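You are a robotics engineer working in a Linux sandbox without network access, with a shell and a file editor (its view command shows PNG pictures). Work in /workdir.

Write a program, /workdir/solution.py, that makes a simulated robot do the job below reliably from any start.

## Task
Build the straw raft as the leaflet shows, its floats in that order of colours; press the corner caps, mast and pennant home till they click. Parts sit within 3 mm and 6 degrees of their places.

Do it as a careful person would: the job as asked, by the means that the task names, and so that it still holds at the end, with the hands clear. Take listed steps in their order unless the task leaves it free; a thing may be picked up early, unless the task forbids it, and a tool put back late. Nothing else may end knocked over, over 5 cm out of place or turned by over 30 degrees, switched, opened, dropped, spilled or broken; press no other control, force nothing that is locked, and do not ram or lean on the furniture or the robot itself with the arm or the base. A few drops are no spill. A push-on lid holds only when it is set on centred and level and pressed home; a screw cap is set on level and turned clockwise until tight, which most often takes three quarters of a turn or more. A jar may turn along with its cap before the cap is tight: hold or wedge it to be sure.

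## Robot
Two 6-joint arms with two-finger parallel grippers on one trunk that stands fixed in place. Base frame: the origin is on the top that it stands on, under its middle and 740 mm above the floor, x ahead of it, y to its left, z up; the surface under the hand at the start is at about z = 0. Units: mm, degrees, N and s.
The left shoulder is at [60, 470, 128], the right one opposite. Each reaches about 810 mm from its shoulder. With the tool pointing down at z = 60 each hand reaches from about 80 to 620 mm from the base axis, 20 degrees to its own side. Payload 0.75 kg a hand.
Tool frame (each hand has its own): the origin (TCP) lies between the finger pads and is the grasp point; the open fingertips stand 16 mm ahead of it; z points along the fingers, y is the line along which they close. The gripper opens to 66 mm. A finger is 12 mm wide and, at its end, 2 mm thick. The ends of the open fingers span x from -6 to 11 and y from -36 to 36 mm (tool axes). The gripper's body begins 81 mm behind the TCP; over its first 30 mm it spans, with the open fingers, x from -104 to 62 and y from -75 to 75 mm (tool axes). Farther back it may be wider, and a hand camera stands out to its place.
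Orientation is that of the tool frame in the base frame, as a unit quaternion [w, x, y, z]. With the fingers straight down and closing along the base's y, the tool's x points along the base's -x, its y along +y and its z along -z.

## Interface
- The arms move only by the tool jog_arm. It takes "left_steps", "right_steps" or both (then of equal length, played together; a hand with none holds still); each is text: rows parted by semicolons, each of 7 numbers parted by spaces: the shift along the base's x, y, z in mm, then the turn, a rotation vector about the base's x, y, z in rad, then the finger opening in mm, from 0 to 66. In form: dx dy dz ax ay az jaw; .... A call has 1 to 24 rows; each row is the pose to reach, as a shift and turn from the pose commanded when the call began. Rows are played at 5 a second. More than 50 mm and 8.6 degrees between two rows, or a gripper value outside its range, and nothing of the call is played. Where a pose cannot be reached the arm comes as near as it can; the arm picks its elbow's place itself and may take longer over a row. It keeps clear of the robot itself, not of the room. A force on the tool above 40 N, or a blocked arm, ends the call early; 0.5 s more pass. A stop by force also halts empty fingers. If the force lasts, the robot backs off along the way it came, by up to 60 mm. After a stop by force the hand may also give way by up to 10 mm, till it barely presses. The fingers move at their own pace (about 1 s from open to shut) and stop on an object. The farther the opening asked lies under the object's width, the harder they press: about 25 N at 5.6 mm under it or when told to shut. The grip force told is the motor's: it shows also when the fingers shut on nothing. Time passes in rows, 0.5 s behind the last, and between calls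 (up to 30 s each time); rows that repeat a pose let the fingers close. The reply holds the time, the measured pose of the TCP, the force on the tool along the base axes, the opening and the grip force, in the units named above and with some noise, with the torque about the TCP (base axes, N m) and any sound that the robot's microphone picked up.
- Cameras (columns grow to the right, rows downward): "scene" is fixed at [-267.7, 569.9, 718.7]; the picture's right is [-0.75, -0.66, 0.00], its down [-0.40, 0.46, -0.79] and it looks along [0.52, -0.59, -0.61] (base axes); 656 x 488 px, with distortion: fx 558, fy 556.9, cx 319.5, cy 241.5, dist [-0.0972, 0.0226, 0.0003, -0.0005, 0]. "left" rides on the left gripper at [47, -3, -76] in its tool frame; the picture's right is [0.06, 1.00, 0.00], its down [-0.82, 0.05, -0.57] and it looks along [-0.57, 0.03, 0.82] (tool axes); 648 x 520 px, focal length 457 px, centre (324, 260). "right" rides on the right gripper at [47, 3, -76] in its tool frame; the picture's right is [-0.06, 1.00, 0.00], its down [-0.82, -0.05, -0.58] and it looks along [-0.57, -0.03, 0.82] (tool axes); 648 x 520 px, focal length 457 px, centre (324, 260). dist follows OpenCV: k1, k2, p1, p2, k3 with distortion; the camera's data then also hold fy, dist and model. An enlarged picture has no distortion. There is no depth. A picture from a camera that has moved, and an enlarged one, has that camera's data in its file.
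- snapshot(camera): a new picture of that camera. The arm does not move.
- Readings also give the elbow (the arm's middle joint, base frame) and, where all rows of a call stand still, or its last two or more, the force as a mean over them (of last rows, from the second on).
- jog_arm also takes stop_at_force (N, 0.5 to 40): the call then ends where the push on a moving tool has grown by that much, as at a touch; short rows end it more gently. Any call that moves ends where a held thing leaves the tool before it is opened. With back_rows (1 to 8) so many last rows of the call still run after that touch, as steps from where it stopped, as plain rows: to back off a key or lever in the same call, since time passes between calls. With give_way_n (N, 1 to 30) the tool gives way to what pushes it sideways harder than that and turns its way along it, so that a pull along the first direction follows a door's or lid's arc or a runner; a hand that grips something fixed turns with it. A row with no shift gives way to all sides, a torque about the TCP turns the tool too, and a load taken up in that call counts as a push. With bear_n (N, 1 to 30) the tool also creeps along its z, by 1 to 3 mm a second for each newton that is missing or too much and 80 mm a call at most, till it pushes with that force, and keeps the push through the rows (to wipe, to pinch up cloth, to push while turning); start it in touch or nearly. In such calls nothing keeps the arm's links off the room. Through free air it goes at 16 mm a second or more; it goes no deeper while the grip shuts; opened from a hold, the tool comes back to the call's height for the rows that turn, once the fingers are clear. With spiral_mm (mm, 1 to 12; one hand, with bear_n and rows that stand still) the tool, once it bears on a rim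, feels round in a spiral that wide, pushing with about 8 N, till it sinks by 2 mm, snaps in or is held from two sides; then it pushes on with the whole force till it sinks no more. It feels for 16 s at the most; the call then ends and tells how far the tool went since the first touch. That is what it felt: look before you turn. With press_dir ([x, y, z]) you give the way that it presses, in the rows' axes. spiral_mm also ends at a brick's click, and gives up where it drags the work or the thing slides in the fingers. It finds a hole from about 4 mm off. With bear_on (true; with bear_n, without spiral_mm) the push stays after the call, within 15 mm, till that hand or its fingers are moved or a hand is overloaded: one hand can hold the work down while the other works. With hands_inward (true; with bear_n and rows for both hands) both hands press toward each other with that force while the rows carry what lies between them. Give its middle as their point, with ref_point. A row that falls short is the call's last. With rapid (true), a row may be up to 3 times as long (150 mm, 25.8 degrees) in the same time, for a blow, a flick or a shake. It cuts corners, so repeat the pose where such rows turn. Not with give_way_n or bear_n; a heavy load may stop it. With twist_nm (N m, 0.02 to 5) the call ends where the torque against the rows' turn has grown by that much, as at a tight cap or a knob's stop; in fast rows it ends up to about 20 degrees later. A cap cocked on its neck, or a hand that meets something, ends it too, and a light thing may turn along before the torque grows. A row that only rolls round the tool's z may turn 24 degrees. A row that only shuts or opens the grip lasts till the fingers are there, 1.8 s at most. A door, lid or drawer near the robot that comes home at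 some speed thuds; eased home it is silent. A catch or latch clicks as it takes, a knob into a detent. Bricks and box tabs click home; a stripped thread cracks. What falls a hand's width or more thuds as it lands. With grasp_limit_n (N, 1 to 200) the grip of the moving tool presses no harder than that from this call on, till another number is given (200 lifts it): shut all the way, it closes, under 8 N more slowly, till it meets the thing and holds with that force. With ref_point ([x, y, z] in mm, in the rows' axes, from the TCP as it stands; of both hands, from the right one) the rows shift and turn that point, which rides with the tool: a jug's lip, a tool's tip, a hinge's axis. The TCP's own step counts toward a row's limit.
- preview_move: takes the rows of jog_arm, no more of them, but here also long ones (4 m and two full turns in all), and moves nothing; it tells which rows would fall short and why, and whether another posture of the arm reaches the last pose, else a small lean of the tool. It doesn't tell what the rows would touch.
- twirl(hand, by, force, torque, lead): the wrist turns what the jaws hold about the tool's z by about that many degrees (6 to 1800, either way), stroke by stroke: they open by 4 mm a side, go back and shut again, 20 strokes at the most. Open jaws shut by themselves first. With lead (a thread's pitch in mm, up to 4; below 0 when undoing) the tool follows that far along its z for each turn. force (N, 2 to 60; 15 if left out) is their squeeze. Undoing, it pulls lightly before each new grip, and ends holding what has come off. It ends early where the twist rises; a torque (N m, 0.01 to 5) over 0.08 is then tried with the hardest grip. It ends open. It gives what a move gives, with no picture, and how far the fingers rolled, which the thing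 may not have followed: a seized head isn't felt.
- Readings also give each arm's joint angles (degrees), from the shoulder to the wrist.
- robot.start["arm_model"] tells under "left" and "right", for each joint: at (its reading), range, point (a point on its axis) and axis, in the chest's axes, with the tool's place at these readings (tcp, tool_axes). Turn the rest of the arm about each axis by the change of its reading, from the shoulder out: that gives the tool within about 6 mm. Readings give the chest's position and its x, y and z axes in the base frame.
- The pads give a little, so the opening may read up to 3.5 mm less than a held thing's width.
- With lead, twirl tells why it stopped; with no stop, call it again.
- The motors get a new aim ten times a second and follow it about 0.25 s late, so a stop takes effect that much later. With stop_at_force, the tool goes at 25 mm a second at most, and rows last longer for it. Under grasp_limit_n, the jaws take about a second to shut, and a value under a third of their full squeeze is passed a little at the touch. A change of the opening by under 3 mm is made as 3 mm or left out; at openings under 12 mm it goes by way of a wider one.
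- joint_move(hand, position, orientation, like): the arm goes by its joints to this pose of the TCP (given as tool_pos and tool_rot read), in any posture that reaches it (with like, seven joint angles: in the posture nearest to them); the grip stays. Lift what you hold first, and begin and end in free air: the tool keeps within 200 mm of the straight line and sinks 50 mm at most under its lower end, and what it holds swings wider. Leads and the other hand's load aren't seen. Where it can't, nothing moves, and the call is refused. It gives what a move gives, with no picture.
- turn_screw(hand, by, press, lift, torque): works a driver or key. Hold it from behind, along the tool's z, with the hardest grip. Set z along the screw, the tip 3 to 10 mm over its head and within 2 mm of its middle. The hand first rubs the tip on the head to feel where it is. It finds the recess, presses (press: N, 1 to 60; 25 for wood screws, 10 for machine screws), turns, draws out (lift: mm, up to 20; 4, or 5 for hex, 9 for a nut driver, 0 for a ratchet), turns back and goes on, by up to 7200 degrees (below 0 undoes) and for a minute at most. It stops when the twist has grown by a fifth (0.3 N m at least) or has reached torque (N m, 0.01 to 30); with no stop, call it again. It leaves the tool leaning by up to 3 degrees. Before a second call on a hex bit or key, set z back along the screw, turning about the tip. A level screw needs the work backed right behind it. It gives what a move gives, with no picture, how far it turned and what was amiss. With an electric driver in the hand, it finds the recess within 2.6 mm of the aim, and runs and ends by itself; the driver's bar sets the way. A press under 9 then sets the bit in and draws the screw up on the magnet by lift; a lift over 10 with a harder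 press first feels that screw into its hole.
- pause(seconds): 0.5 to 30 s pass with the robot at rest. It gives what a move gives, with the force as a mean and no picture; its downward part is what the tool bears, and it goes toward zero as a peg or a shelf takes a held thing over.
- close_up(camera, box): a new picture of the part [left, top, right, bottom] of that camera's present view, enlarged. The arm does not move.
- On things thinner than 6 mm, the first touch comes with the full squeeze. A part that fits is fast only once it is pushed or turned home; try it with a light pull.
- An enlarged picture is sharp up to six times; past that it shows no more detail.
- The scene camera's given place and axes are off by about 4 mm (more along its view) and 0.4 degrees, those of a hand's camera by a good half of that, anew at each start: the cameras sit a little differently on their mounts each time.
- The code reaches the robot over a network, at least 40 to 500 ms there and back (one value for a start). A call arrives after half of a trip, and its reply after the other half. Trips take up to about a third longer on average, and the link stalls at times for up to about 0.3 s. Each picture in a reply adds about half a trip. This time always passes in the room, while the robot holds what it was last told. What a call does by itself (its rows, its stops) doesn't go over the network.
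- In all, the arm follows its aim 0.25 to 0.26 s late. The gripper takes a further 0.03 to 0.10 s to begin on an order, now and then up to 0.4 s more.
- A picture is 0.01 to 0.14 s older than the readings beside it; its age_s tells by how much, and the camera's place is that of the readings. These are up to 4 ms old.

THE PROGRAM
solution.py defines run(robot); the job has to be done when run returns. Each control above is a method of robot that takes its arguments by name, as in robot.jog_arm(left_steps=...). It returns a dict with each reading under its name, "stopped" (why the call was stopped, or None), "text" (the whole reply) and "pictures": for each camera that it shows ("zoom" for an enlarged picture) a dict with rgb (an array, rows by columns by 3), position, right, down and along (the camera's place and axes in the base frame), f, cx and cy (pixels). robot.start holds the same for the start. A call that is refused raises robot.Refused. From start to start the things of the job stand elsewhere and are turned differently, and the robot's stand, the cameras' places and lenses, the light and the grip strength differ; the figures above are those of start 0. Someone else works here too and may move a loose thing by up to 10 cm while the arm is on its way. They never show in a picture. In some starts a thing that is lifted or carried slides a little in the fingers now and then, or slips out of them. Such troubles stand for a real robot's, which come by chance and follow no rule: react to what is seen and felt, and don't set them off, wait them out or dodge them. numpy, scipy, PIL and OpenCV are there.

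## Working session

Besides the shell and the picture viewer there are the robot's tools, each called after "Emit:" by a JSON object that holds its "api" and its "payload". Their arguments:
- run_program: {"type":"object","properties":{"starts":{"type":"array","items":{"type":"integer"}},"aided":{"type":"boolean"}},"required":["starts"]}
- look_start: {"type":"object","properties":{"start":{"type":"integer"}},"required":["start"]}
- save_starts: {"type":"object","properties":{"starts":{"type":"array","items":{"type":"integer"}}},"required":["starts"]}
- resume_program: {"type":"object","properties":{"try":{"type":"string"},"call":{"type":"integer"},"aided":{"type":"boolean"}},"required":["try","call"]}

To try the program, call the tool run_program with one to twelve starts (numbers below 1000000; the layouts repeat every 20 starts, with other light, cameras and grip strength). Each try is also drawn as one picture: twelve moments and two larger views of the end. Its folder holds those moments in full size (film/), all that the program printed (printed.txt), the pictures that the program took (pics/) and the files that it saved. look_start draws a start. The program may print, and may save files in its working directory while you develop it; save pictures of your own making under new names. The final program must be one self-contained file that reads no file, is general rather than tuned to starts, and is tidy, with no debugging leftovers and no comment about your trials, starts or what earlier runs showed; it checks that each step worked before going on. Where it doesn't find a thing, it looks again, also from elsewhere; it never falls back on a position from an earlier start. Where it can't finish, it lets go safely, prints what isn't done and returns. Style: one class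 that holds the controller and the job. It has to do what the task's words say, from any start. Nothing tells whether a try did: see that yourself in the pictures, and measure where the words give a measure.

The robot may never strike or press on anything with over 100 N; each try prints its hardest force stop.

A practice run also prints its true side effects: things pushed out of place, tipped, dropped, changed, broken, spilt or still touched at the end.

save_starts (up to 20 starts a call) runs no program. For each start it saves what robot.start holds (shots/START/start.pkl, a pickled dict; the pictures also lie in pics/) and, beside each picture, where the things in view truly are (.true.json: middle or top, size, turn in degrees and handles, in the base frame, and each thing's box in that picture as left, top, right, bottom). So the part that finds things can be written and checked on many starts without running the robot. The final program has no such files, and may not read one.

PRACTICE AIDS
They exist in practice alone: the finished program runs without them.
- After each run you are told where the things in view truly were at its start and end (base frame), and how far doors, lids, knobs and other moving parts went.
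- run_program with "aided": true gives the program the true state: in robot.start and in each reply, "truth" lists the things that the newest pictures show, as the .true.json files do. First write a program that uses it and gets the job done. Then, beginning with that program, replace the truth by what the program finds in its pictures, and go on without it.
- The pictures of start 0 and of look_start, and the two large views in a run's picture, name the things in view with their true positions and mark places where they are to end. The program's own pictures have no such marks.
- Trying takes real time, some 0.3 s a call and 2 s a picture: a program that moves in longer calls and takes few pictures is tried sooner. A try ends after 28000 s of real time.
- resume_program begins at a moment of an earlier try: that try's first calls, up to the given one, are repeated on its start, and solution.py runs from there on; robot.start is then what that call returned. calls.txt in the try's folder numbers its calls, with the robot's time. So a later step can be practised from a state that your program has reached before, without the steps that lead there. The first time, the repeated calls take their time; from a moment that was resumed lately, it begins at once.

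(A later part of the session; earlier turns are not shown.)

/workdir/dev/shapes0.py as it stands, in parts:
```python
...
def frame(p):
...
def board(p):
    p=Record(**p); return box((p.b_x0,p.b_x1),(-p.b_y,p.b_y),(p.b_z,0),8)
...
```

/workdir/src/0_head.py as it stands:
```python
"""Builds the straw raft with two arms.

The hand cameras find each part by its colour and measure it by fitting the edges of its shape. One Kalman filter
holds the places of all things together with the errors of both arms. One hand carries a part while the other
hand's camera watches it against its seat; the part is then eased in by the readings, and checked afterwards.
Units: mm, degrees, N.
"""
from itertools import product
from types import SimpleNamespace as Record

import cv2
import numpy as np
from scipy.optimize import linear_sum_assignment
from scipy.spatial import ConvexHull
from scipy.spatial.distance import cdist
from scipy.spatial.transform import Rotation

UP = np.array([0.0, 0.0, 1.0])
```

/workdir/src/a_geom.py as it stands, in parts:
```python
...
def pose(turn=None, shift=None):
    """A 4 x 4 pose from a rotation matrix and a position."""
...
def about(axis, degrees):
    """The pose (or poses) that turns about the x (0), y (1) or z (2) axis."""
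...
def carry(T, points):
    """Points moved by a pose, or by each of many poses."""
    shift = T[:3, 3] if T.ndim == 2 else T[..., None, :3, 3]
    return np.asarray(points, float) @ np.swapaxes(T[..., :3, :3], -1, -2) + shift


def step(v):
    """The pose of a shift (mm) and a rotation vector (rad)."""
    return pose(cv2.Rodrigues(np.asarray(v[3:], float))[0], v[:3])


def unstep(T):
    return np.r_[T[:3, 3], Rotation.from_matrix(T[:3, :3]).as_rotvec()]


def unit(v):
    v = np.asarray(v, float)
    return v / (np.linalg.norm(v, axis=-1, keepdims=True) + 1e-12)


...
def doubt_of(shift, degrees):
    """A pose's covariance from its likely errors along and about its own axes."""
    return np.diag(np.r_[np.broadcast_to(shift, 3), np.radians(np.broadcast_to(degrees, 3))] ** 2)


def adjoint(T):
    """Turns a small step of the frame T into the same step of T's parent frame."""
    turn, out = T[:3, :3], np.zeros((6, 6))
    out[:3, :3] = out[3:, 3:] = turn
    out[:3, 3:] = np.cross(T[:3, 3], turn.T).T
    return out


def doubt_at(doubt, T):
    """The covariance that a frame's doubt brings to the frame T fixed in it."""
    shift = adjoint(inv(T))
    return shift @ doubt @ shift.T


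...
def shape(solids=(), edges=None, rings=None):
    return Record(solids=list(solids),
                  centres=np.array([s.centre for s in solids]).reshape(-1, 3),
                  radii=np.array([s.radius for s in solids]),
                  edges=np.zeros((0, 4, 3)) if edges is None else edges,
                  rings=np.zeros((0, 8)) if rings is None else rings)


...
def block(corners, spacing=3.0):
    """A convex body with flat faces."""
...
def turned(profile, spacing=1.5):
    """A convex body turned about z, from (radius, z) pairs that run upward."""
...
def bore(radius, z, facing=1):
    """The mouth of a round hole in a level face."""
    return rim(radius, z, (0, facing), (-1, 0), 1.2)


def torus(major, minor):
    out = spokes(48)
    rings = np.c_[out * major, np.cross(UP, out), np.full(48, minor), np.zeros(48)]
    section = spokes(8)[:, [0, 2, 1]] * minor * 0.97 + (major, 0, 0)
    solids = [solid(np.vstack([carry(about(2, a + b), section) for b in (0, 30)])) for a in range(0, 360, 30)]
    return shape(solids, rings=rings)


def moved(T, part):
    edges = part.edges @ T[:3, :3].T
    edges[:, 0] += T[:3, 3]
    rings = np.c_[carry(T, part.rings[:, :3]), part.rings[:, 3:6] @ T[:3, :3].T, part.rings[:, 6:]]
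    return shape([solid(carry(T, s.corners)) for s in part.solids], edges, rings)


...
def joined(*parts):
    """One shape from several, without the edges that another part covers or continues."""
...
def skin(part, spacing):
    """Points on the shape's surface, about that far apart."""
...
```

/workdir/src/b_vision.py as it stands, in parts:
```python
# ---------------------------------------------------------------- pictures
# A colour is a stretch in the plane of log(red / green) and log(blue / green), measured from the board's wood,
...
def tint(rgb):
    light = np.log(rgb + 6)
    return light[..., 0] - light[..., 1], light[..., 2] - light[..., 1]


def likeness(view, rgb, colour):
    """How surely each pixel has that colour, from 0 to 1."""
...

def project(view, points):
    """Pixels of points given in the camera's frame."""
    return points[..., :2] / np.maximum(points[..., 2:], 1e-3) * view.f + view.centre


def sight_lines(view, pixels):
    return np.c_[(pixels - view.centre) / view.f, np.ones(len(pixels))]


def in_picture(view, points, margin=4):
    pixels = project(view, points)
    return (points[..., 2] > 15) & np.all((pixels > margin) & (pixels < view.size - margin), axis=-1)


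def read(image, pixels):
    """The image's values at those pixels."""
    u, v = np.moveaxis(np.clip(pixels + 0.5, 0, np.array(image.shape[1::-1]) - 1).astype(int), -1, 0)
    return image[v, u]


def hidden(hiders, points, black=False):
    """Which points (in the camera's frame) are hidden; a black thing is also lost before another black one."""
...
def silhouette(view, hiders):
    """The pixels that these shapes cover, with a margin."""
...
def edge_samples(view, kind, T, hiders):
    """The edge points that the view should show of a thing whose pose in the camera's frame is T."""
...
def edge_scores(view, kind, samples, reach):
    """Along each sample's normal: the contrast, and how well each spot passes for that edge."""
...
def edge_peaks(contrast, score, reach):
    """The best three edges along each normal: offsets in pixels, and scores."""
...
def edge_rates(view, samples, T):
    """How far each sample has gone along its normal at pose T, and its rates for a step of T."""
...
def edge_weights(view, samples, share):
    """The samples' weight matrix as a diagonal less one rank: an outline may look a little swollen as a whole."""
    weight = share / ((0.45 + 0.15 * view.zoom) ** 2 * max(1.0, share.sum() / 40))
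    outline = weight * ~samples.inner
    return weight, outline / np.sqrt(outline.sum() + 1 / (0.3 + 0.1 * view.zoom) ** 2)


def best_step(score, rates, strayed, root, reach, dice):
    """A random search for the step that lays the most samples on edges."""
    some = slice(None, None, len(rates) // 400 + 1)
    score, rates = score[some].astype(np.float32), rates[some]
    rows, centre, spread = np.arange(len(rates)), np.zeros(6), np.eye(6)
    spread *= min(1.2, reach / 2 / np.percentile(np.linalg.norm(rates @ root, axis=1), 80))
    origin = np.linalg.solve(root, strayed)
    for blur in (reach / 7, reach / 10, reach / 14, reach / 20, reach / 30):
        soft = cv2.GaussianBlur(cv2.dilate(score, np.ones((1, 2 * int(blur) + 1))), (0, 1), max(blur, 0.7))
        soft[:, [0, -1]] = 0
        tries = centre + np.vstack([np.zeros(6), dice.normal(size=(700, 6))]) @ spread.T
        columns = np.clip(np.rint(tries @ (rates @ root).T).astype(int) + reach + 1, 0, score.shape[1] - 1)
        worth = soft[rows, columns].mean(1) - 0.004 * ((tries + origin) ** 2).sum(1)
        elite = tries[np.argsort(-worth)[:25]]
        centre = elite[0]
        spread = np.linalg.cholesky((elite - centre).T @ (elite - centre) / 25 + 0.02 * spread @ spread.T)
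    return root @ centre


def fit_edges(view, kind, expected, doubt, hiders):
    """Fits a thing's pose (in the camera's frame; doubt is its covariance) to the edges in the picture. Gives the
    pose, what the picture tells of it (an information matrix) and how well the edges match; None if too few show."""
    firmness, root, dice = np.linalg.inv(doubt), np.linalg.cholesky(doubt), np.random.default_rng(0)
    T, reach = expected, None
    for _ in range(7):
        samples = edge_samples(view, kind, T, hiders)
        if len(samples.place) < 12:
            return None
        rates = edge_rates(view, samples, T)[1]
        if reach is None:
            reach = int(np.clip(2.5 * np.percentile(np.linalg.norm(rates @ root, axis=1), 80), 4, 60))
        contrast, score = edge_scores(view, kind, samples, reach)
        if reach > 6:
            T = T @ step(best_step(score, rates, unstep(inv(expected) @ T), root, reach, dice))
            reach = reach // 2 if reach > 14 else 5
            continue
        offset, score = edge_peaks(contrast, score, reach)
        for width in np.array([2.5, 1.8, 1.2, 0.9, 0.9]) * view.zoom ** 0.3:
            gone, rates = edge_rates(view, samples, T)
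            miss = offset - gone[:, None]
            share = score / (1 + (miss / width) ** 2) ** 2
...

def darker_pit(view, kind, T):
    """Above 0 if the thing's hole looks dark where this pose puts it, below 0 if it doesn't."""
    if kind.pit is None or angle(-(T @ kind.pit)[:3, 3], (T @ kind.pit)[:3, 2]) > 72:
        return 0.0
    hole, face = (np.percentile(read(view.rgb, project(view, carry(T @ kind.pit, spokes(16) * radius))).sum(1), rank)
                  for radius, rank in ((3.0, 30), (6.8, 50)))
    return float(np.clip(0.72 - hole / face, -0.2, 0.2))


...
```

```bash
cd /workdir && python3 - <<'E'
s=open('/workdir/src/b_vision.py').read()
a=s.index('def best_step('); b=s.index('def darker_pit(')
s=s[:a]+'''def best_step(score, rates, strayed, root, reach, dice):
    """A random search, then a sweep along each axis, for the step that lays the most samples on edges."""
    some = slice(None, None, len(rates) // 500 + 1)
    score, rates, origin = score[some].astype(np.float32), rates[some] @ root, np.linalg.solve(root, strayed)

    def ranked(tries):
        columns = np.clip(np.rint(tries @ rates.T).astype(int) + reach + 1, 0, score.shape[1] - 1)
        worth = soft[np.arange(len(rates)), columns].mean(1) - 0.002 * ((tries + origin) ** 2).sum(1)
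        return tries[np.argsort(-worth)]

    best, spread = np.zeros(6), np.eye(6) * min(1.2, reach / 2 / np.linalg.norm(rates, axis=1).max())
    for blur in reach / np.array([7, 10, 14, 20, 30]):
        soft = cv2.GaussianBlur(cv2.dilate(score, np.ones((1, 2 * int(blur) + 1))), (0, 1), max(blur, 0.7))
        soft[:, [0, -1]] = 0
        elite = ranked(best + np.vstack([np.zeros(6), dice.normal(size=(500, 6))]) @ spread.T)[:20]
        best = elite[0]
        spread = np.linalg.cholesky((elite - best).T @ (elite - best) / 20 + 0.02 * spread @ spread.T)
    for axis in unit(np.linalg.inv(root).T):
        best = ranked(best + np.outer(np.linspace(-3, 3, 81), axis))[0]
    return root @ best


def fit_edges(view, kind, expected, doubt, hiders, start=None):
    """Fits a thing's pose (in the camera's frame; doubt is its covariance) to the edges in the picture. Gives the
    pose, what the picture tells of it (an information matrix) and how well the edges match; None if too few show."""
    firmness, root, dice = np.linalg.inv(doubt), np.linalg.cholesky(doubt), np.random.default_rng(0)
    T, reach = (expected, None) if start is None else (start, 5)
    for _ in range(7):
        samples = edge_samples(view, kind, T, hiders)
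        if len(samples.place) < 12:
            return None
        rates = edge_rates(view, samples, T)[1]
        if reach is None:
            reach = int(np.clip(2.5 * np.linalg.norm(rates @ root, axis=1).max(), 4, 60))
        contrast, score = edge_scores(view, kind, samples, reach)
        if reach > 5:
            T = T @ step(best_step(score, rates, unstep(inv(expected) @ T), root, reach, dice))
            reach = reach // 2 if reach > 20 else 5
            continue
        offset, score = edge_peaks(contrast, score, reach)
        for width in np.array([2.5, 1.8, 1.2, 0.9, 0.9]) * view.zoom ** 0.3:
            gone, rates = edge_rates(view, samples, T)
            miss = offset - gone[:, None]
            share = score / (1 + (miss / width) ** 2) ** 2
            best = share.argmax(1)[:, None]
            miss, share = np.take_along_axis(miss, best, 1)[:, 0], np.take_along_axis(share, best, 1)[:, 0]
            weight, swell = edge_weights(view, samples, share)
            weighted = rates.T * weight - np.outer(rates.T @ swell, swell)
            info = weighted @ rates
            T = T @ step(np.linalg.solve(info + firmness, weighted @ miss - firmness @ unstep(inv(expected) @ T)))
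        if np.percentile(np.abs(gone), 90) < 1.0:
            break
    met = (np.abs(miss) < 1.7 * width) & (share > 0.1)
    outline = ~samples.inner if (~samples.inner).sum() >= 8 else np.ones(len(met), bool)
    return Record(pose=T, info=info, match=met[outline].mean(), worth=share.mean(), samples=samples, share=share)


'''+s[b:]
s=s.replace('''def project(view, points):''','''def wood_of(rgb):
    """The colour of the board in a picture that shows much of it: the warmer of its pale surfaces."""
    a, b = tint(rgb)
    pale = (np.abs(a - b - 0.4) < 0.3) & (np.abs(a + b + 0.08) < 0.2) & (rgb.max(-1) > 70)
    if pale.mean() < 0.02:
        return np.median(rgb, axis=(0, 1))
    return np.median(rgb[pale & (a - b >= np.median((a - b)[pale]))], axis=0)


def project(view, points):''')
open('/workdir/src/b_vision.py','w').write(s)
E
cat > src/c_kit.py <<'E'
# ---------------------------------------------------------------- the kit

BOARD_TOP = 8.6
FINGERTIP, PAD_MIDDLE = 15.5, 3.3
SPINS = about(2, np.arange(0, 360, 15))
HALF_TURNS = about(2, np.array([0, 180]))
LYING = about(1, 90)


def grip(point, lean, spin=0, lead=4.0, lowest=None, cost=0.0):
    """The tool's pose in a thing's frame, and a cost. It comes from the thing's top, leaning about the line of its
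    jaws; the fingertips end a lead past the point, or their lowest corner at that height."""
    tool = at(*point) @ about(2, spin) @ about(1, 180 + lean) @ at(-PAD_MIDDLE, 0, lead - FINGERTIP)
    if lowest is not None:
        tool[2, 3] += lowest - carry(tool, [(PAD_MIDDLE + x, 0, FINGERTIP) for x in (-5, 5)])[:, 2].min()
    return tool, cost


def kind_of(parts, marked=None, unseen=(), rests=(np.eye(4),), twins=(np.eye(4),), turns=(0,), pit=None,
            width=0.0, grips=()):
    """What is known of a kind of thing: its coloured parts, the first ones (as many as are marked) to find it by;
    solids without edges; how it may rest; the poses that leave it the same, and the turns that nearly do."""
    body = shape([s for part in [p for p, _ in parts] + list(unseen) for s in part.solids])
    mark = shape([s for part, _ in parts[:marked] for s in part.solids])
    size = np.ptp(np.vstack([s.corners for s in body.solids]), axis=0).max()
    probes, cloud = skin(mark, max(2.5, size / 60)), skin(body, max(5.0, size / 30))
    probes = probes[np.random.default_rng(0).permutation(len(probes))[:120]]
    return Record(parts=parts, colour=parts[0][1], body=body, size=size, cloud=cloud, probes=probes,
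                  centre=(cloud.min(0) + cloud.max(0)) / 2, rests=rests, twins=np.array(twins), turns=turns, pit=pit,
                  width=width, grips=np.array([g for g, _ in grips]), costs=np.array([c for _, c in grips]))


def frame_kind():
    parts = []
    for s in (1, -1):
        parts += [box((-97, 97), (82 * s, 104 * s), (0, 8.1)), box((82.1 * s, 91.9 * s), (-85, 85), (0, 5.1)),
                  box((-77.7, 77.7), (101.2 * s, 104 * s), (1, 16.3))]
        parts += [block([(x + e * half, y * s, z) for e in (1, -1) for y in (82, 99.9)
                         for half, z in ((6.5, 1), (6.5, 15.3), (4.6, 18.6))]) for x in range(-78, 79, 26)]
        for e in (1, -1):
            parts += [box((79 * e, 96.9 * e), (82.1 * s, 99.8 * s), (1, 20.9)),
                      moved(at(87 * e, 91 * s, 0), turned([(4, 17), (4, 39.1), (3.1, 40)]))]
    return kind_of([(joined(*parts), "white")], twins=HALF_TURNS)


def board_kind():
    slab = box((-154.4, 114), (-360, 360), (-BOARD_TOP, 0), 8)
    rails = [box((-140, 100), (y - 4, y + 4), (0, 8.5)) for y in (180, 320)]
    rails += [box((x - 4, x + 4), (-295, -140), (0, 8.5)) for x in (-50, 60)]
    stand = moved(at(-40, -335, 0), turned([(11.5, 0), (11.5, 22)]))
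    kind = kind_of([(slab, "wood")], unseen=rails + [stand])
    kind.floor = shape([s for part in [slab] + rails for s in part.solids])
    return kind


def leaflet_kind():
    def sheet(half):
        return block([(x + back, y, z) for x, z in ((0, 0), (149, 266)) for y in (-half, half) for back in (0, 1)], 8)

    return kind_of([(sheet(210), "white")], unseen=[moved(at(1, 0, -1), sheet(225))])


def float_kind(colour):
    straw = moved(LYING, turned([(5.9, -99.8), (5.9, 99.8)], 4))
    grips = [grip((x, 0, 0), lean, lowest=-4.0, cost=(x / 25) ** 2) for x in range(-40, 41, 20)
             for lean in range(-50, 51, 10)]
    return kind_of([(straw, colour)], rests=[at(0, 0, 6)], twins=HALF_TURNS, width=12, grips=grips)


def bar_kind():
    bar = joined(box((-98, 98), (-9, 9), (0, 8)), turned([(4, 1), (4, 19), (3, 20)]),
                 *[moved(at(x, 0, 0), bore(4.5, 8)) for x in (-87, 87)])
    grips = [grip((x, 0, 4), lean, lowest=2.0, cost=(x / 25) ** 2) for x in range(-60, 61, 15)
             for lean in range(-50, 51, 10)]
    rests = [np.eye(4), at(0, 0, 1) @ about(0, 25), at(0, 0, 9) @ about(0, 90)]
    return kind_of([(bar, "green")], rests=rests, twins=HALF_TURNS, width=18, grips=grips)


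def deck_kind():
    deck = joined(box((-103, 103), (-23, 23), (0, 6)), moved(at(-45, 0, 0), turned([(8, 1), (8, 20.5), (6.5, 22)])),
                  moved(at(25, 0, 0), turned([(8.3, 1), (8.3, 22)])), moved(at(25, 0, 0), bore(5.5, 22)),
                  *[moved(at(x, 0, 0), bore(4.5, 6)) for x in (-91, 91)])
    grips = [grip((x, 0, 3), lean, spin, lowest=1.2, cost=(x / 20) ** 2) for x in range(-45, 46, 15)
             for lean in range(-50, 51, 10) for spin in (0, 180)]
    return kind_of([(deck, "brown")], turns=(0, 180), pit=at(25, 0, 22), width=46, grips=grips)


def cap_kind():
    cap = joined(turned([(8, 0), (8, 15.5), (6.5, 17)]), bore(5.5, 0, -1))
    grips = [grip((0, 0, 11.5 if abs(lean) < 35 else 10 if abs(lean) < 90 else 7), lean, lead=3.5)
             for lean in range(-170, 181, 10)]
    rests = [np.eye(4), at(0, 0, 17) @ about(0, 180), at(-8.5, 0, 8) @ LYING]
    return kind_of([(cap, "black")], rests=rests, twins=SPINS, turns=(0, 180), pit=about(0, 180), width=16, grips=grips)


def ring_kind():
    grips = [grip((0, 0, 0), lean, lowest=-3.8) for lean in range(-40, 41, 10)]
    return kind_of([(torus(14.5, 5), "orange")], rests=[at(0, 0, 5.5)], twins=SPINS, width=39, grips=grips)


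def mast_kind():
    mast = joined(turned([(3, 0), (4, 1), (4, 149), (3, 150)], 3), turned([(6.5, 28), (6.5, 32)]))
    grips = [grip((0, 0, z), side * lean, cost=(z - 44) / 15) for z in (44, 60, 80) for side in (1, -1)
             for lean in range(35, 86, 10)]
    return kind_of([(mast, "purple")], rests=[np.eye(4), at(-75, 0, 5) @ LYING], twins=SPINS, turns=(0, 180),
                   width=8, grips=grips)


def sail_kind():
    stripes = [box((7.4 * s, 46 * s), (-0.65, 0.65), z) for s in (1, -1) for z in ((17.6, 31.2), (44.8, 58.4))]
    cloth = joined(turned([(7.2, 0), (7.2, 90)], 3), bore(4.6, 90), box((-46, 46), (-0.6, 0.6), (4, 72)))
    grips = [grip((0, 0, 83), lean, spin, lead=5) for lean in range(-70, 71, 10) for spin in range(0, 180, 15)]
    return kind_of([(joined(*stripes), "red"), (cloth, "white")], marked=1, twins=HALF_TURNS, turns=(0, 180),
                   rests=[np.eye(4), at(0, 45, 7.2) @ about(0, 90)], width=14.4, grips=grips)


def pennant_kind():
    flag = block([(x, y, z) for y in (-0.65, 0.65) for x, z in ((6, 4), (6, 22), (36, 14))], 1.5)
    pennant = joined(turned([(7, 0), (7, 22.5), (5.5, 24)]), flag, bore(5.3, 0, -1))
    grips = [grip((0, 0, 15), lean, spin + skew, cost=abs(skew) / 20) for lean in range(-70, 71, 10)
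             for spin in (0, 180) for skew in (-12, 0, 12)]
    rests = [np.eye(4)] + [at(0, 12 * s, 7) @ about(0, 90 * s) @ about(2, -10 * s) for s in (1, -1)]
    return kind_of([(pennant, "pink")], rests=rests, width=14, grips=grips)


def seat_of(name, on, point, entry, turn=0, click=False):
    """A part's place: a point on what carries it, its turn on the frame, and how far above it the fit begins."""
    return Record(name=name, on=on, point=point, entry=entry, turn=turn, click=click)


KINDS = {"frame": frame_kind(), "board": board_kind(), "leaflet": leaflet_kind(),
         **{f"{colour} float": float_kind(colour) for colour in ("red", "yellow", "blue")},
         "bar": bar_kind(), "cap": cap_kind(), "deck": deck_kind(), "ring": ring_kind(), "mast": mast_kind(),
         "sail": sail_kind(), "pennant": pennant_kind()}

FLOAT_ORDER = ("red", "yellow", "blue", "blue", "yellow", "red")
STEPS = [
    [seat_of(f"{colour} float", "frame", (65 - 26 * n, 0, 14), 10.6, 90) for n, colour in enumerate(FLOAT_ORDER)],
    [seat_of("bar", "frame", (0, y, 21), 19) for y in (91, -91)],
    [seat_of("cap", "frame", (x, y, 29), 11, click=True) for x in (87, -87) for y in (91, -91)],
    [seat_of("deck", "bar", (0, 0, 8), 12, -90)],
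    [seat_of("ring", "deck", (-45, 0, 11.3), 16)],
    [seat_of("mast", "deck", (25, 0, 6), 16, click=True)],
    [seat_of("sail", "mast", (0, 0, 32), 118, 90)],
    [seat_of("pennant", "mast", (0, 0, 134), 16, -90, click=True)],
]
E
cat > src/d_arm.py <<'E'
# ---------------------------------------------------------------- the arms and the room they have

SHOULDERS = {"left": (60, 470, 128), "right": (60, -470, 128)}
JOINT_AXES = (2, 1, 1, 0, 1, 0)
JOINT_RANGE = np.array([(-150, -95, 32, -110, 12, -168), (150, 66, 172, 110, 121, 168)])
FRICTION = np.array([0.2, 0.85, 0.3, 0.02, 0.02, 0.02])     # how far a joint's command leads it while it moves
TURNABOUT = np.array([0.04, 0.35, 0.1, 0.05, 0.05, 0.05])   # the least move that is worth reversing a joint for
OPEN = 66.0

FINGER = block([(x, y, FINGERTIP) for x in (-1.7, 8.3) for y in (-0.1, 1.46)]
               + [(x, y, -30) for x in (-17.9, 17.4) for y in (4.4, 21.4)], 1.5)
FINGER_ROOT = shape(box((-27, 33), (4.5, 27), (-81, -29.5)).solids)
PALM = shape([box(*span).solids[0] for span in (
    ((-35, 35), (-75, 75), (-111, -81)), ((35, 62), (-20, 20), (-100, -81)),
    ((-122, -35), (-32, 32), (-155, -95)), ((-38, 38), (-38, 38), (-215, -111)))])
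ARM_BASE, UPPER_ARM, FOREARM = (shape(box(*span, 50).solids) for span in (
    ((-130, 65), (-65, 65), (-128, 25)), ((-30, 75), (-35, 35), (0, 330)), ((-20, 300), (-35, 35), (-28, 28))))
TRUNK = shape(turned([(55, 0), (55, 600)], 50).solids)
FINGER_POINTS, ROOT_POINTS, PALM_POINTS = skin(FINGER, 4), skin(FINGER_ROOT, 12), skin(PALM, 12)
COARSE_POINTS = [skin(part, 30) for part in (FINGER, PALM, UPPER_ARM, FOREARM)]
MIRROR = np.diag([1.0, -1, 1, 1])
FINGERS = {1: (FINGER, FINGER_ROOT), -1: (block(carry(MIRROR, FINGER.solids[0].corners), 1.5), moved(MIRROR, FINGER_ROOT))}

CELL, CORNER, CELLS = 2.0, np.array([-140.0, -660.0]), np.array([470, 660])


def mount_of(name):
    """A hand camera's drawn pose in its tool's frame."""
    side = 1 if name == "left" else -1
    along = unit((-0.5738, 0.0349 * side, 0.8182))
    down = unit(np.cross(along, (0.0604 * side, 0.9982, 0)))
    return pose(np.c_[np.cross(down, along), down, along], (47, -2.85 * side, -75.9))


def links(q):
    """The frames of the six joints and of the tool, seen from the shoulder."""
    q = np.moveaxis(np.asarray(q, float), -1, 0)
    frames = [about(2, q[0])]
    for link in (about(1, q[1]), at(60, 0, 300) @ about(1, q[2] - 90), about(0, q[3]),
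                 at(300, 0, 0) @ about(1, q[4]), about(0, q[5]), at(200, 0, 0) @ about(1, 90)):
        frames.append(frames[-1] @ link)
    return frames


def joints_for(tools):
    """The joint angles for tool poses seen from the shoulder; out of reach, the elbow comes out straight."""
    x, y, z = np.moveaxis(tools[..., :3, 3] - 200 * tools[..., :3, 2], -1, 0)
    upper, bend, span = np.hypot(300, 60), np.arctan2(60, 300), np.sqrt(x * x + y * y + z * z)
    inner = np.arccos(np.clip((upper ** 2 + span ** 2 - 300 ** 2) / (2 * upper * span), -1, 1))
    elbow = np.arccos(np.clip((span ** 2 - upper ** 2 - 300 ** 2) / (2 * upper * 300), -1, 1))
    arm = np.degrees([np.arctan2(y, x), np.arctan2(np.hypot(x, y), z) - inner - bend, elbow + bend])
    wrist = about(1, 90 - arm[1] - arm[2]) @ about(2, -arm[0]) @ tools @ about(1, -90)
    hand = np.degrees([np.arctan2(wrist[..., 1, 0], -wrist[..., 2, 0]), np.arccos(np.clip(wrist[..., 0, 0], -1, 1)),
                       np.arctan2(wrist[..., 0, 1], wrist[..., 0, 2])])
    return np.moveaxis(np.concatenate([arm, hand]), 0, -1)


def strain(q):
    """How awkward each posture is; infinite beyond the joints' range."""
    spare = np.minimum(q - JOINT_RANGE[0], JOINT_RANGE[1] - q)
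    cost = (np.maximum(1 - spare / (20, 8, 20, 30, 15, 15), 0) ** 2).sum(-1) * 2
    return np.where(spare.min(-1) > 0, cost + (q[..., 3] / 70) ** 2 + (q[..., 5] / 170) ** 2, np.inf)


def paired(points, jaw):
    """Points of one finger, as those of both at that opening."""
    points = points + (0, jaw / 2, 0)
    return np.vstack([points, points * (1, -1, 1)])


def cells(points):
    index = np.clip((points[..., :2] - CORNER) / CELL + 0.5, 0, CELLS - 1).astype(int)
    return index[..., 0], index[..., 1]


def relief(shapes):
    """A map of the height of the shapes (with their poses) over the table."""
    top = np.zeros(CELLS, np.float32)
    for part, T in shapes:
        for s in part.solids:
            corners = carry(T, s.corners)
            (i0, i1), (j0, j1) = cells(np.array([corners.min(0) - CELL, corners.max(0) + 2 * CELL]))
            normals = s.planes[:, :3] @ T[:3, :3].T
            room = normals @ T[:3, 3] - s.planes[:, 3] + np.hypot(*normals[:, :2].T)
            room = room - np.outer(CORNER[0] + CELL * np.arange(i0, i1), normals[:, 0])[:, None]
            room = room - np.outer(CORNER[1] + CELL * np.arange(j0, j1), normals[:, 1])
            rise = np.where(np.abs(normals[:, 2]) < 1e-3, 1e-3, normals[:, 2])
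            upper, lower = (room / rise)[..., rise > 0].min(-1), (room / rise)[..., rise < 0].max(-1)
            top[i0:i1, j0:j1] = np.maximum(top[i0:i1, j0:j1], np.where(upper >= lower, upper, 0))
    return top


def widened(top, margin):
    return cv2.dilate(top, cv2.getStructuringElement(cv2.MORPH_ELLIPSE, (2 * int(margin / CELL) + 1,) * 2))


def headroom(top, points):
    """How far the lowest of each set of points stays above the map."""
    return (points[..., 2] - top[cells(points)]).min(-1)
E
cat > dev/lib.py <<'E'
import glob,pickle,json,sys,time,os
t0=time.time()
for f in sorted(glob.glob('/workdir/src/*.py')): exec(compile(open(f).read(),f[9:],'exec'))
np.set_printoptions(precision=2,suppress=True,linewidth=200)
def draw(view,fit,im=None,sc=1,col=None):
    if im is None: im=cv2.resize(np.clip(view.rgb[:,:,::-1],0,255).astype(np.uint8),None,fx=sc,fy=sc,interpolation=cv2.INTER_CUBIC)
    if fit is None: return im
    sam=fit.samples
    for p,i,s in zip(project(view,carry(fit.pose,sam.place)),sam.inner,fit.share):
        c=col or ((0,0,255) if s<0.1 else (255,255,0) if i else (0,255,0))
        cv2.circle(im,(int((p[0]+.5)*sc*16-8),int((p[1]+.5)*sc*16-8)),10,c,-1,cv2.LINE_AA,4)
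    return im
def grid(ims,cols,out='dev/o.png',sc=1):
    ims=[cv2.resize(i,None,fx=sc,fy=sc,interpolation=cv2.INTER_AREA) if sc!=1 else i for i in ims]
    while len(ims)%cols: ims.append(ims[0]*0)
    cv2.imwrite(out,np.vstack([np.hstack(ims[i:i+cols]) for i in range(0,len(ims),cols)]))
E
python3 - <<'E'
exec(open('/workdir/dev/lib.py').read()); print(time.time()-t0)
for k,v in KINDS.items(): print(k,len(v.cloud),len(v.probes),len(v.grips),len(v.body.solids),sum(len(p.edges) for p,_ in v.parts),v.size)
print([len(p) for p in (FINGER_POINTS,ROOT_POINTS,PALM_POINTS,*COARSE_POINTS)])
q=np.array([[-50,20,60,10,100,52.],[30,-10,120,-60,40,-120]]); print(joints_for(links(q)[-1])); print(mount_of('left').round(4),mount_of('right').round(4))
t=time.time(); top=relief([(KINDS['board'].body,at(380,0,8.6)),(KINDS['frame'].body,at(380,0,8.6)),(KINDS['leaflet'].body,at(540,0,0)),(TRUNK,np.eye(4))]); print(time.time()-t,top.max())
t=time.time(); widened(top,14); print(time.time()-t)
E
```

```text
3.206465482711792
frame 982 120 0 28 1904 208.0
board 375 120 0 6 496 720.0
leaflet 895 120 0 2 360 450.0
red float 250 120 55 1 50 199.6
yellow float 250 120 55 1 50 199.6
blue float 250 120 55 1 50 199.6
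bar 195 120 99 2 371 196.0
cap 42 120 36 1 122 17.0
deck 470 120 154 3 514 206.0
ring 132 120 9 12 0 37.96163146535948
mast 250 120 36 2 112 150.0
sail 378 120 180 6 552 92.0
pennant 66 120 90 2 190 42.761480784023476
[249, 92, 638, 8, 87, 124, 98]
[[ -50.   20.   60.   10.  100.   52.]
 [  30.  -10.  120.  -60.   40. -120.]]
[[  0.06  -0.82  -0.57  47.  ]
 [  1.     0.05   0.03  -2.85]
 [ -0.    -0.57   0.82 -75.9 ]
 [  0.     0.     0.     1.  ]] [[ -0.06  -0.82  -0.57  47.  ]
 [  1.    -0.05  -0.03   2.85]
 [  0.    -0.57   0.82 -75.9 ]
 [  0.     0.     0.     1.  ]]
0.005213260650634766 600.0
0.007629871368408203
```

```bash
cd /workdir && sed -i 's/^from scipy.optimize import linear_sum_assignment/from scipy.linalg import block_diag\nfrom scipy.optimize import linear_sum_assignment/' src/0_head.py && cat > src/e_job.py <<'E'
# ---------------------------------------------------------------- the controller and the job

WOBBLE = doubt_of(0.25, 0.04)       # what the arm's model leaves unexplained, anew in each posture
TINY = doubt_of(0.02, 0.005)
BACK_OFF = 55                       # from a grip to the pose where the hand looks at it
HOVER = 14                          # from where a fit begins up to where the part is measured
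REGRIP = 9                          # the cost of putting a part down on its way
SEARCH_SPOTS = [(-130, -260), (-100, 240), (-230, -60), (30, -260), (-230, 130), (-250, -270), (60, 170),
                (-80, -400), (60, -80), (-250, 290), (80, -380), (-340, -160), (-330, 100), (20, 350)]


class RaftBuilder:
    """The estimate of the scene, the control of both arms, and the job. Troubles are raised as RuntimeError."""

    def __init__(self, robot):
        self.robot, self.dice = robot, np.random.default_rng(0)
        self.nodes, self.doubt = [], np.zeros((0, 0))
        self.arms = [self.new_arm(name) for name in SHOULDERS]
        names = ["frame", "board", "leaflet"] + [seat.name for seats in STEPS for seat in seats]
        self.things = [self.new_node(name=name, kind=KINDS[name], known=False, seat=None) for name in names]
        self.frame, self.board, self.leaflet, *self.parts = self.things
        self.note(robot.start)

    # ------------------------------------------------------------ the estimate
    # Each node has a pose in its parent's frame and six rows in one covariance matrix.

    def new_node(self, place=np.eye(4), parent=None, doubt=TINY, **more):
        slot = slice(len(self.doubt), len(self.doubt) + 6)
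        self.doubt = block_diag(self.doubt, doubt)
        self.nodes.append(Record(slot=slot, pose=place, parent=parent, rates=np.eye(6), **more))
        return self.nodes[-1]

    def new_arm(self, name):
        base = self.new_node(at(*SHOULDERS[name]), None, doubt_of(7, 0.6))
        chain = self.new_node(parent=base, doubt=np.eye(6) * 2.5 ** 2)
        tool = self.new_node(parent=chain, doubt=WOBBLE)
        camera = self.new_node(mount_of(name), tool, doubt_of(2.5, 0.3))
        return Record(name=name, base=base, chain=chain, tool=tool, camera=camera, readings=np.zeros(6),
                      offsets=np.zeros(6), slack=np.zeros(6), jaw=OPEN, held=None, wood=None)

    def note(self, reply):
        """Takes in the readings of a reply."""
        for arm in self.arms:
            w, *xyz = reply[f"{arm.name}_tool_rot"]
            shift = np.subtract(reply[f"{arm.name}_tool_pos"], SHOULDERS[arm.name])
            before, arm.readings = arm.readings, joints_for(pose(Rotation.from_quat([*xyz, w]).as_matrix(), shift))
            arm.width, arm.force = reply[f"{arm.name}_gripper_width"], np.array(reply[f"{arm.name}_force"])
            kept, slot = np.exp(-np.abs(arm.readings - before).max() / 15), arm.tool.slot
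            arm.tool.pose = step(kept * unstep(arm.tool.pose))
            self.doubt[slot] *= kept
            self.doubt[:, slot] *= kept
            self.doubt[slot, slot] += (1 - kept ** 2) * WOBBLE
            self.refresh(arm)
        return reply

    def refresh(self, arm):
        arm.q = arm.readings + arm.offsets
        *joints, arm.chain.pose = links(arm.q)
        arm.chain.rates = np.radians([adjoint(inv(arm.chain.pose) @ joint)[:, 3 + axis]
                                      for joint, axis in zip(joints, JOINT_AXES)]).T

    def where(self, node):
        return np.eye(4) if node is None else self.where(node.parent) @ node.pose

    def rates_of(self, node):
        """How a node's pose in the room changes with each entry of the estimate."""
        if node is None:
            return np.zeros((6, len(self.doubt)))
        rates = adjoint(inv(node.pose)) @ self.rates_of(node.parent)
        rates[:, node.slot] += node.rates
        return rates

    def between(self, origin, node):
        """A node's pose as seen from another, and its rates."""
        T = inv(self.where(origin)) @ self.where(node)
        return T, self.rates_of(node) - adjoint(inv(T)) @ self.rates_of(origin)

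    def doubt_between(self, origin, node):
        rates = self.between(origin, node)[1]
        return rates @ self.doubt @ rates.T + TINY

    def absorb(self, origin, node, T, info):
        """Moves the estimate so that the node lies at T from the origin, and shrinks the doubt by that information."""
        rates = self.between(origin, node)[1]
        spread, seen = self.doubt @ rates.T, self.doubt_between(origin, node)
        for _ in range(2):
            change = spread @ np.linalg.solve(seen, unstep(inv(self.between(origin, node)[0]) @ T))
            for other in self.nodes:
                other.pose = other.pose @ step(change[other.slot])
            for arm in self.arms:
                arm.offsets = arm.offsets + change[arm.chain.slot]
                self.refresh(arm)
        self.doubt -= spread @ np.linalg.solve(np.eye(6) + info @ seen, info) @ spread.T
        self.doubt = (self.doubt + self.doubt.T) / 2

    def put(self, thing, T, doubt, parent=None):
        """Begins a thing's estimate anew."""
        thing.pose, thing.parent, thing.known = T, parent, True
        self.doubt[thing.slot] = self.doubt[:, thing.slot] = 0
        self.doubt[thing.slot, thing.slot] = doubt

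    def attach(self, thing, parent):
        """From now on the thing goes where that parent goes."""
        T, rates = self.between(parent, thing)
        spread = rates @ self.doubt
        self.doubt[thing.slot], self.doubt[:, thing.slot] = spread, spread.T
        self.doubt[thing.slot, thing.slot] = spread @ rates.T
        thing.pose, thing.parent = T, parent

    def loosen(self, thing, doubt):
        self.doubt[thing.slot, thing.slot] += doubt

    def other(self, arm):
        return self.arms[arm is self.arms[0]]

    def holder(self, thing):
        return next((arm for arm in self.arms if arm.held is thing), None)

    # ------------------------------------------------------------ seeing

    def fingers(self, arm, width):
        """The fingers' shapes with their poses in the tool's frame."""
        return [(part, at(0, side * width / 2, 0)) for side, parts in FINGERS.items() for part in parts]

    def limbs(self, arm):
        joints, tool = [arm.base.pose @ joint for joint in links(arm.q)], self.where(arm.tool)
        return [(ARM_BASE, arm.base.pose), (UPPER_ARM, joints[1]), (FOREARM, joints[3]), (PALM, tool),
                *[(part, tool @ T) for part, T in self.fingers(arm, arm.width)]]

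    def hiders(self, camera, but=(), arms=None):
        """All that may stand in a camera's way."""
        shapes = [(t.kind.body, self.where(t), t.name == "cap") for t in self.things if t.known and t not in but]
        shapes += [(part, T, True) for arm in arms or self.arms for part, T in self.limbs(arm)]
        return [(part, inv(camera) @ T, black) for part, T, black in shapes + [(TRUNK, np.eye(4), True)]]

    def view_of(self, arm, picture):
        rgb = cv2.GaussianBlur(picture["rgb"].astype(np.float32), (0, 0), 0.6)
        view = Record(arm=arm, rgb=rgb, size=np.array(rgb.shape[1::-1]), f=picture["f"], zoom=1.0,
                      centre=np.array([picture["cx"], picture["cy"]]) - 0.5, wood=arm.wood)
        if self.board.known:
            camera = self.where(arm.camera)
            spots = carry(inv(camera) @ self.where(self.board), BOARD_SPOTS)
            spots = spots[in_picture(view, spots)]
            spots = spots[~hidden(self.hiders(camera), spots)]
            if len(spots) > 25:
                view.wood = arm.wood = np.median(read(rgb, project(view, spots)), axis=0)
        if view.wood is None:
            view.wood = wood_of(rgb)
        return view

    def look(self, arm):
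        return self.view_of(arm, self.robot.snapshot(camera=arm.name)["pictures"][arm.name])

    def look_closely(self, wide, point, radius):
        """An enlarged picture of the room round a point of the wide one, in the same light."""
        seen = carry(inv(self.where(wide.arm.camera)), point)
        half = wide.size * min(max(radius * wide.f / seen[2] / wide.size[1], 0.1), 0.5)
        middle = np.clip(project(wide, seen), half, wide.size - half)
        left, top, right, bottom = (int(edge) for edge in (*(middle - half), *(middle + half)))
        reply = self.robot.close_up(camera=wide.arm.name, box=[left, top, right, bottom])
        picture = reply["pictures"]["zoom"]
        rgb = cv2.GaussianBlur(picture["rgb"].astype(np.float32), (0, 0), 1.0)
        gain = np.median(rgb, axis=(0, 1)) / np.maximum(np.median(wide.rgb[top:bottom, left:right], axis=(0, 1)), 1)
        return Record(arm=wide.arm, rgb=rgb, size=np.array(rgb.shape[1::-1]), f=picture["f"], wood=wide.wood * gain,
                      centre=np.array([picture["cx"], picture["cy"]]) - 0.5, zoom=picture["f"] / wide.f)

    def track(self, view, thing, doubts=(TINY,)):
        """Measures a thing near its estimate, adding each doubt in turn till it fits.
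        True if it is there, False if it should show and doesn't, None if too little of it can show."""
        camera, verdict = view.arm.camera, None
        hiders = self.hiders(self.where(camera), [thing])
        for doubt in doubts:
            fit = fit_edges(view, thing.kind, self.between(camera, thing)[0],
                            self.doubt_between(camera, thing) + doubt, hiders)
            if fit is None or len(fit.share) < thing.kind.enough:
                return verdict
            if fit.match > thing.kind.match:
                self.loosen(thing, doubt)
                self.absorb(camera, thing, fit.pose, fit.info)
                return True
            verdict = False
        return verdict

    def ground(self):
        """A map of what a loose part may lie on."""
        if not self.board.known:
            return np.full(CELLS, BOARD_TOP, np.float32)
        raft = [(t.kind.body, self.where(t)) for t in self.things if t.known and (t.seat or t is self.frame)]
        return relief([(self.board.kind.floor, self.where(self.board))] + raft)

    def find(self, view, thing):
        """Looks in the whole picture for a thing of that kind that isn't known yet: its pose, doubt and fit."""
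        kind, camera, ground = thing.kind, self.where(view.arm.camera), self.ground()
        hiders = self.hiders(camera, [thing])
        alike = [t for t in self.things if t.known and t is not thing
                 and (t.kind.colour == kind.colour or t is self.leaflet)]
        covered = silhouette(view, [h for h in hiders if h[2] or any(h[0] is t.kind.body for t in alike)])
        like = likeness(view, view.rgb, kind.colour)
        if kind.colour == "white":
            like *= cv2.morphologyEx(likeness(view, view.rgb, "wood"), cv2.MORPH_CLOSE, np.ones((61, 61)))
        like[covered] = 0.3
        mask = cv2.morphologyEx((like > 0.5).astype(np.uint8), cv2.MORPH_CLOSE, np.ones((5, 5)))
        _, labels, stats, middles = cv2.connectedComponentsWithStats(mask)
        for label in 1 + np.argsort(-stats[1:, 4])[:12]:
            ray = camera[:3, :3] @ sight_lines(view, middles[[label]])[0]
            area = stats[label, 4] * (camera[2, 3] / max(-ray[2], 0.05) / view.f) ** 2
            if 0.15 < area / kind.area < 6:
                blob = np.argwhere(labels == label)[:, ::-1]
                found = self.explain(view, thing, like, blob, ground, hiders)
                if found:
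                    return found
        return None

    def explain(self, view, thing, like, blob, ground, hiders):
        """The way of resting that explains a blob of pixels best, if any does."""
        kind, camera, options = thing.kind, self.where(view.arm.camera), []
        for rest in kind.rests:
            first, cover = guess_pose(view, kind, rest, camera, like, blob, ground, self.dice)
            middle = at(*carry(first, kind.centre))
            for turn in kind.turns if cover > 0.5 else ():
                T = middle @ about(2, turn) @ inv(middle) @ first
                probes = carry(inv(camera) @ T, kind.probes)
                if np.mean(in_picture(view, probes) & ~hidden([h for h in hiders if h[2]], probes)) < kind.shown:
                    continue
                doubt = resting_doubt(kind, T, ground) + (0 if self.board.known else doubt_of(12, 3))
                unsure = doubt_at(self.doubt_between(self.board, view.arm.camera), inv(camera) @ T) \
                    if self.board.known else 0
                fit = fit_edges(view, kind, inv(camera) @ T, doubt + np.minimum(0, 0) * unsure, hiders)
                if fit and fit.match > kind.match + 0.15:
                    options.append(Record(pose=T, doubt=doubt, fit=fit,
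                                          worth=fit.worth + darker_pit(view, kind, fit.pose)))
            if options and options[-1].fit.match > 0.85 and thing.name != "cap":
                break
        return max(options, key=lambda option: option.worth, default=None)

    def discover(self, view, thing):
        """Finds a part in the picture and takes it into the estimate; a cap is told from an enlarged picture."""
        found = self.find(view, thing)
        if found and thing.name == "cap":
            view = self.look_closely(view, carry(found.pose, thing.kind.centre), 28)
            found = self.find(view, thing)
        if not found:
            return False
        self.put(thing, found.pose, found.doubt)
        return self.refit(view, thing, found.fit.pose)

    def refit(self, view, thing, start):
        """Measures a thing that was found at that pose in the camera's frame."""
        camera = view.arm.camera
        fit = fit_edges(view, thing.kind, self.between(camera, thing)[0], self.doubt_between(camera, thing),
                        self.hiders(self.where(camera), [thing]), start)
        thing.known = fit is not None and fit.match > thing.kind.match
        if thing.known:
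            self.absorb(camera, thing, fit.pose, fit.info)
        return thing.known

    def find_frame(self, view):
        """Finds the frame anywhere in the picture, be it new, or moved, or seen by an arm that is still far off."""
        camera, was_known = self.where(view.arm.camera), self.frame.known
        self.frame.known, board_known, self.board.known = False, self.board.known, False
        found = self.find(view, self.frame)
        self.frame.known, self.board.known = was_known, board_known
        if not found:
            return False
        ahead = self.frame.pose[:3, 0] if was_known else (1, 0, 0)
        twin = HALF_TURNS[int(found.pose[:3, 0] @ ahead < 0)]
        if not was_known:
            self.put(self.frame, found.pose @ twin, doubt_of((30, 30, 0.05), (0.02, 0.02, 5)))
        seen = self.refit(view, self.frame, found.fit.pose @ twin)
        self.frame.known |= was_known
        return seen

    def scan(self, view):
        """Measures all that the picture shows, and finds what is missing."""
        for thing in self.things:
            if thing.known and not self.holder(thing):
                if self.track(view, thing, thing.kind.drifts) is False and thing.kind.width and not thing.seat:
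                    thing.known = False
        absent = set()
        for thing in self.parts:
            if not thing.known and thing.name not in absent and not self.discover(view, thing):
                absent.add(thing.name)
E
python3 - <<'E'
import pickle
D=pickle.load(open('/workdir/runs/006_start22/exp2.pkl','rb'))['data']
for i in (0,1,4,7): print({k:v for k,v in D[i]['pic'].items() if k!='rgb'},D[i]['pic']['rgb'].shape)
E
```

```text
{'position': array([ 253.2, -167.6,  222.2]), 'right': array([ 0.056 ,  0.9985, -0.0014]), 'down': array([ 0.8203, -0.0453,  0.5701]), 'along': array([ 0.5692, -0.0331, -0.8215]), 'f': 456.7, 'cx': 324.0, 'cy': 260.0, 'age_s': 0.053} (520, 648, 3)
{'position': array([ 253.2, -167.6,  222.1]), 'right': array([ 0.0561,  0.9985, -0.0016]), 'down': array([ 0.8204, -0.0452,  0.5701]), 'along': array([ 0.5691, -0.0332, -0.8216]), 'f': 2499.6, 'cx': 274.7, 'cy': 640.4, 'age_s': 0.03} (520, 648, 3)
{'position': array([ 253.2, -167.7,  221.9]), 'right': array([ 0.0561,  0.9984, -0.002 ]), 'down': array([ 0.8206, -0.045 ,  0.5698]), 'along': array([ 0.5688, -0.0336, -0.8218]), 'f': 1049.3, 'cx': 551.5, 'cy': 11.8, 'age_s': 0.032} (520, 648, 3)
{'position': array([ 141.3, -153.1,  183. ]), 'right': array([ 0.0557,  0.9985, -0.0012]), 'down': array([ 0.8189, -0.0449,  0.5722]), 'along': array([ 0.5713, -0.0329, -0.8201]), 'f': 2040.8, 'cx': 236.9, 'cy': 966.1, 'age_s': 0.049} (520, 648, 3)
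```

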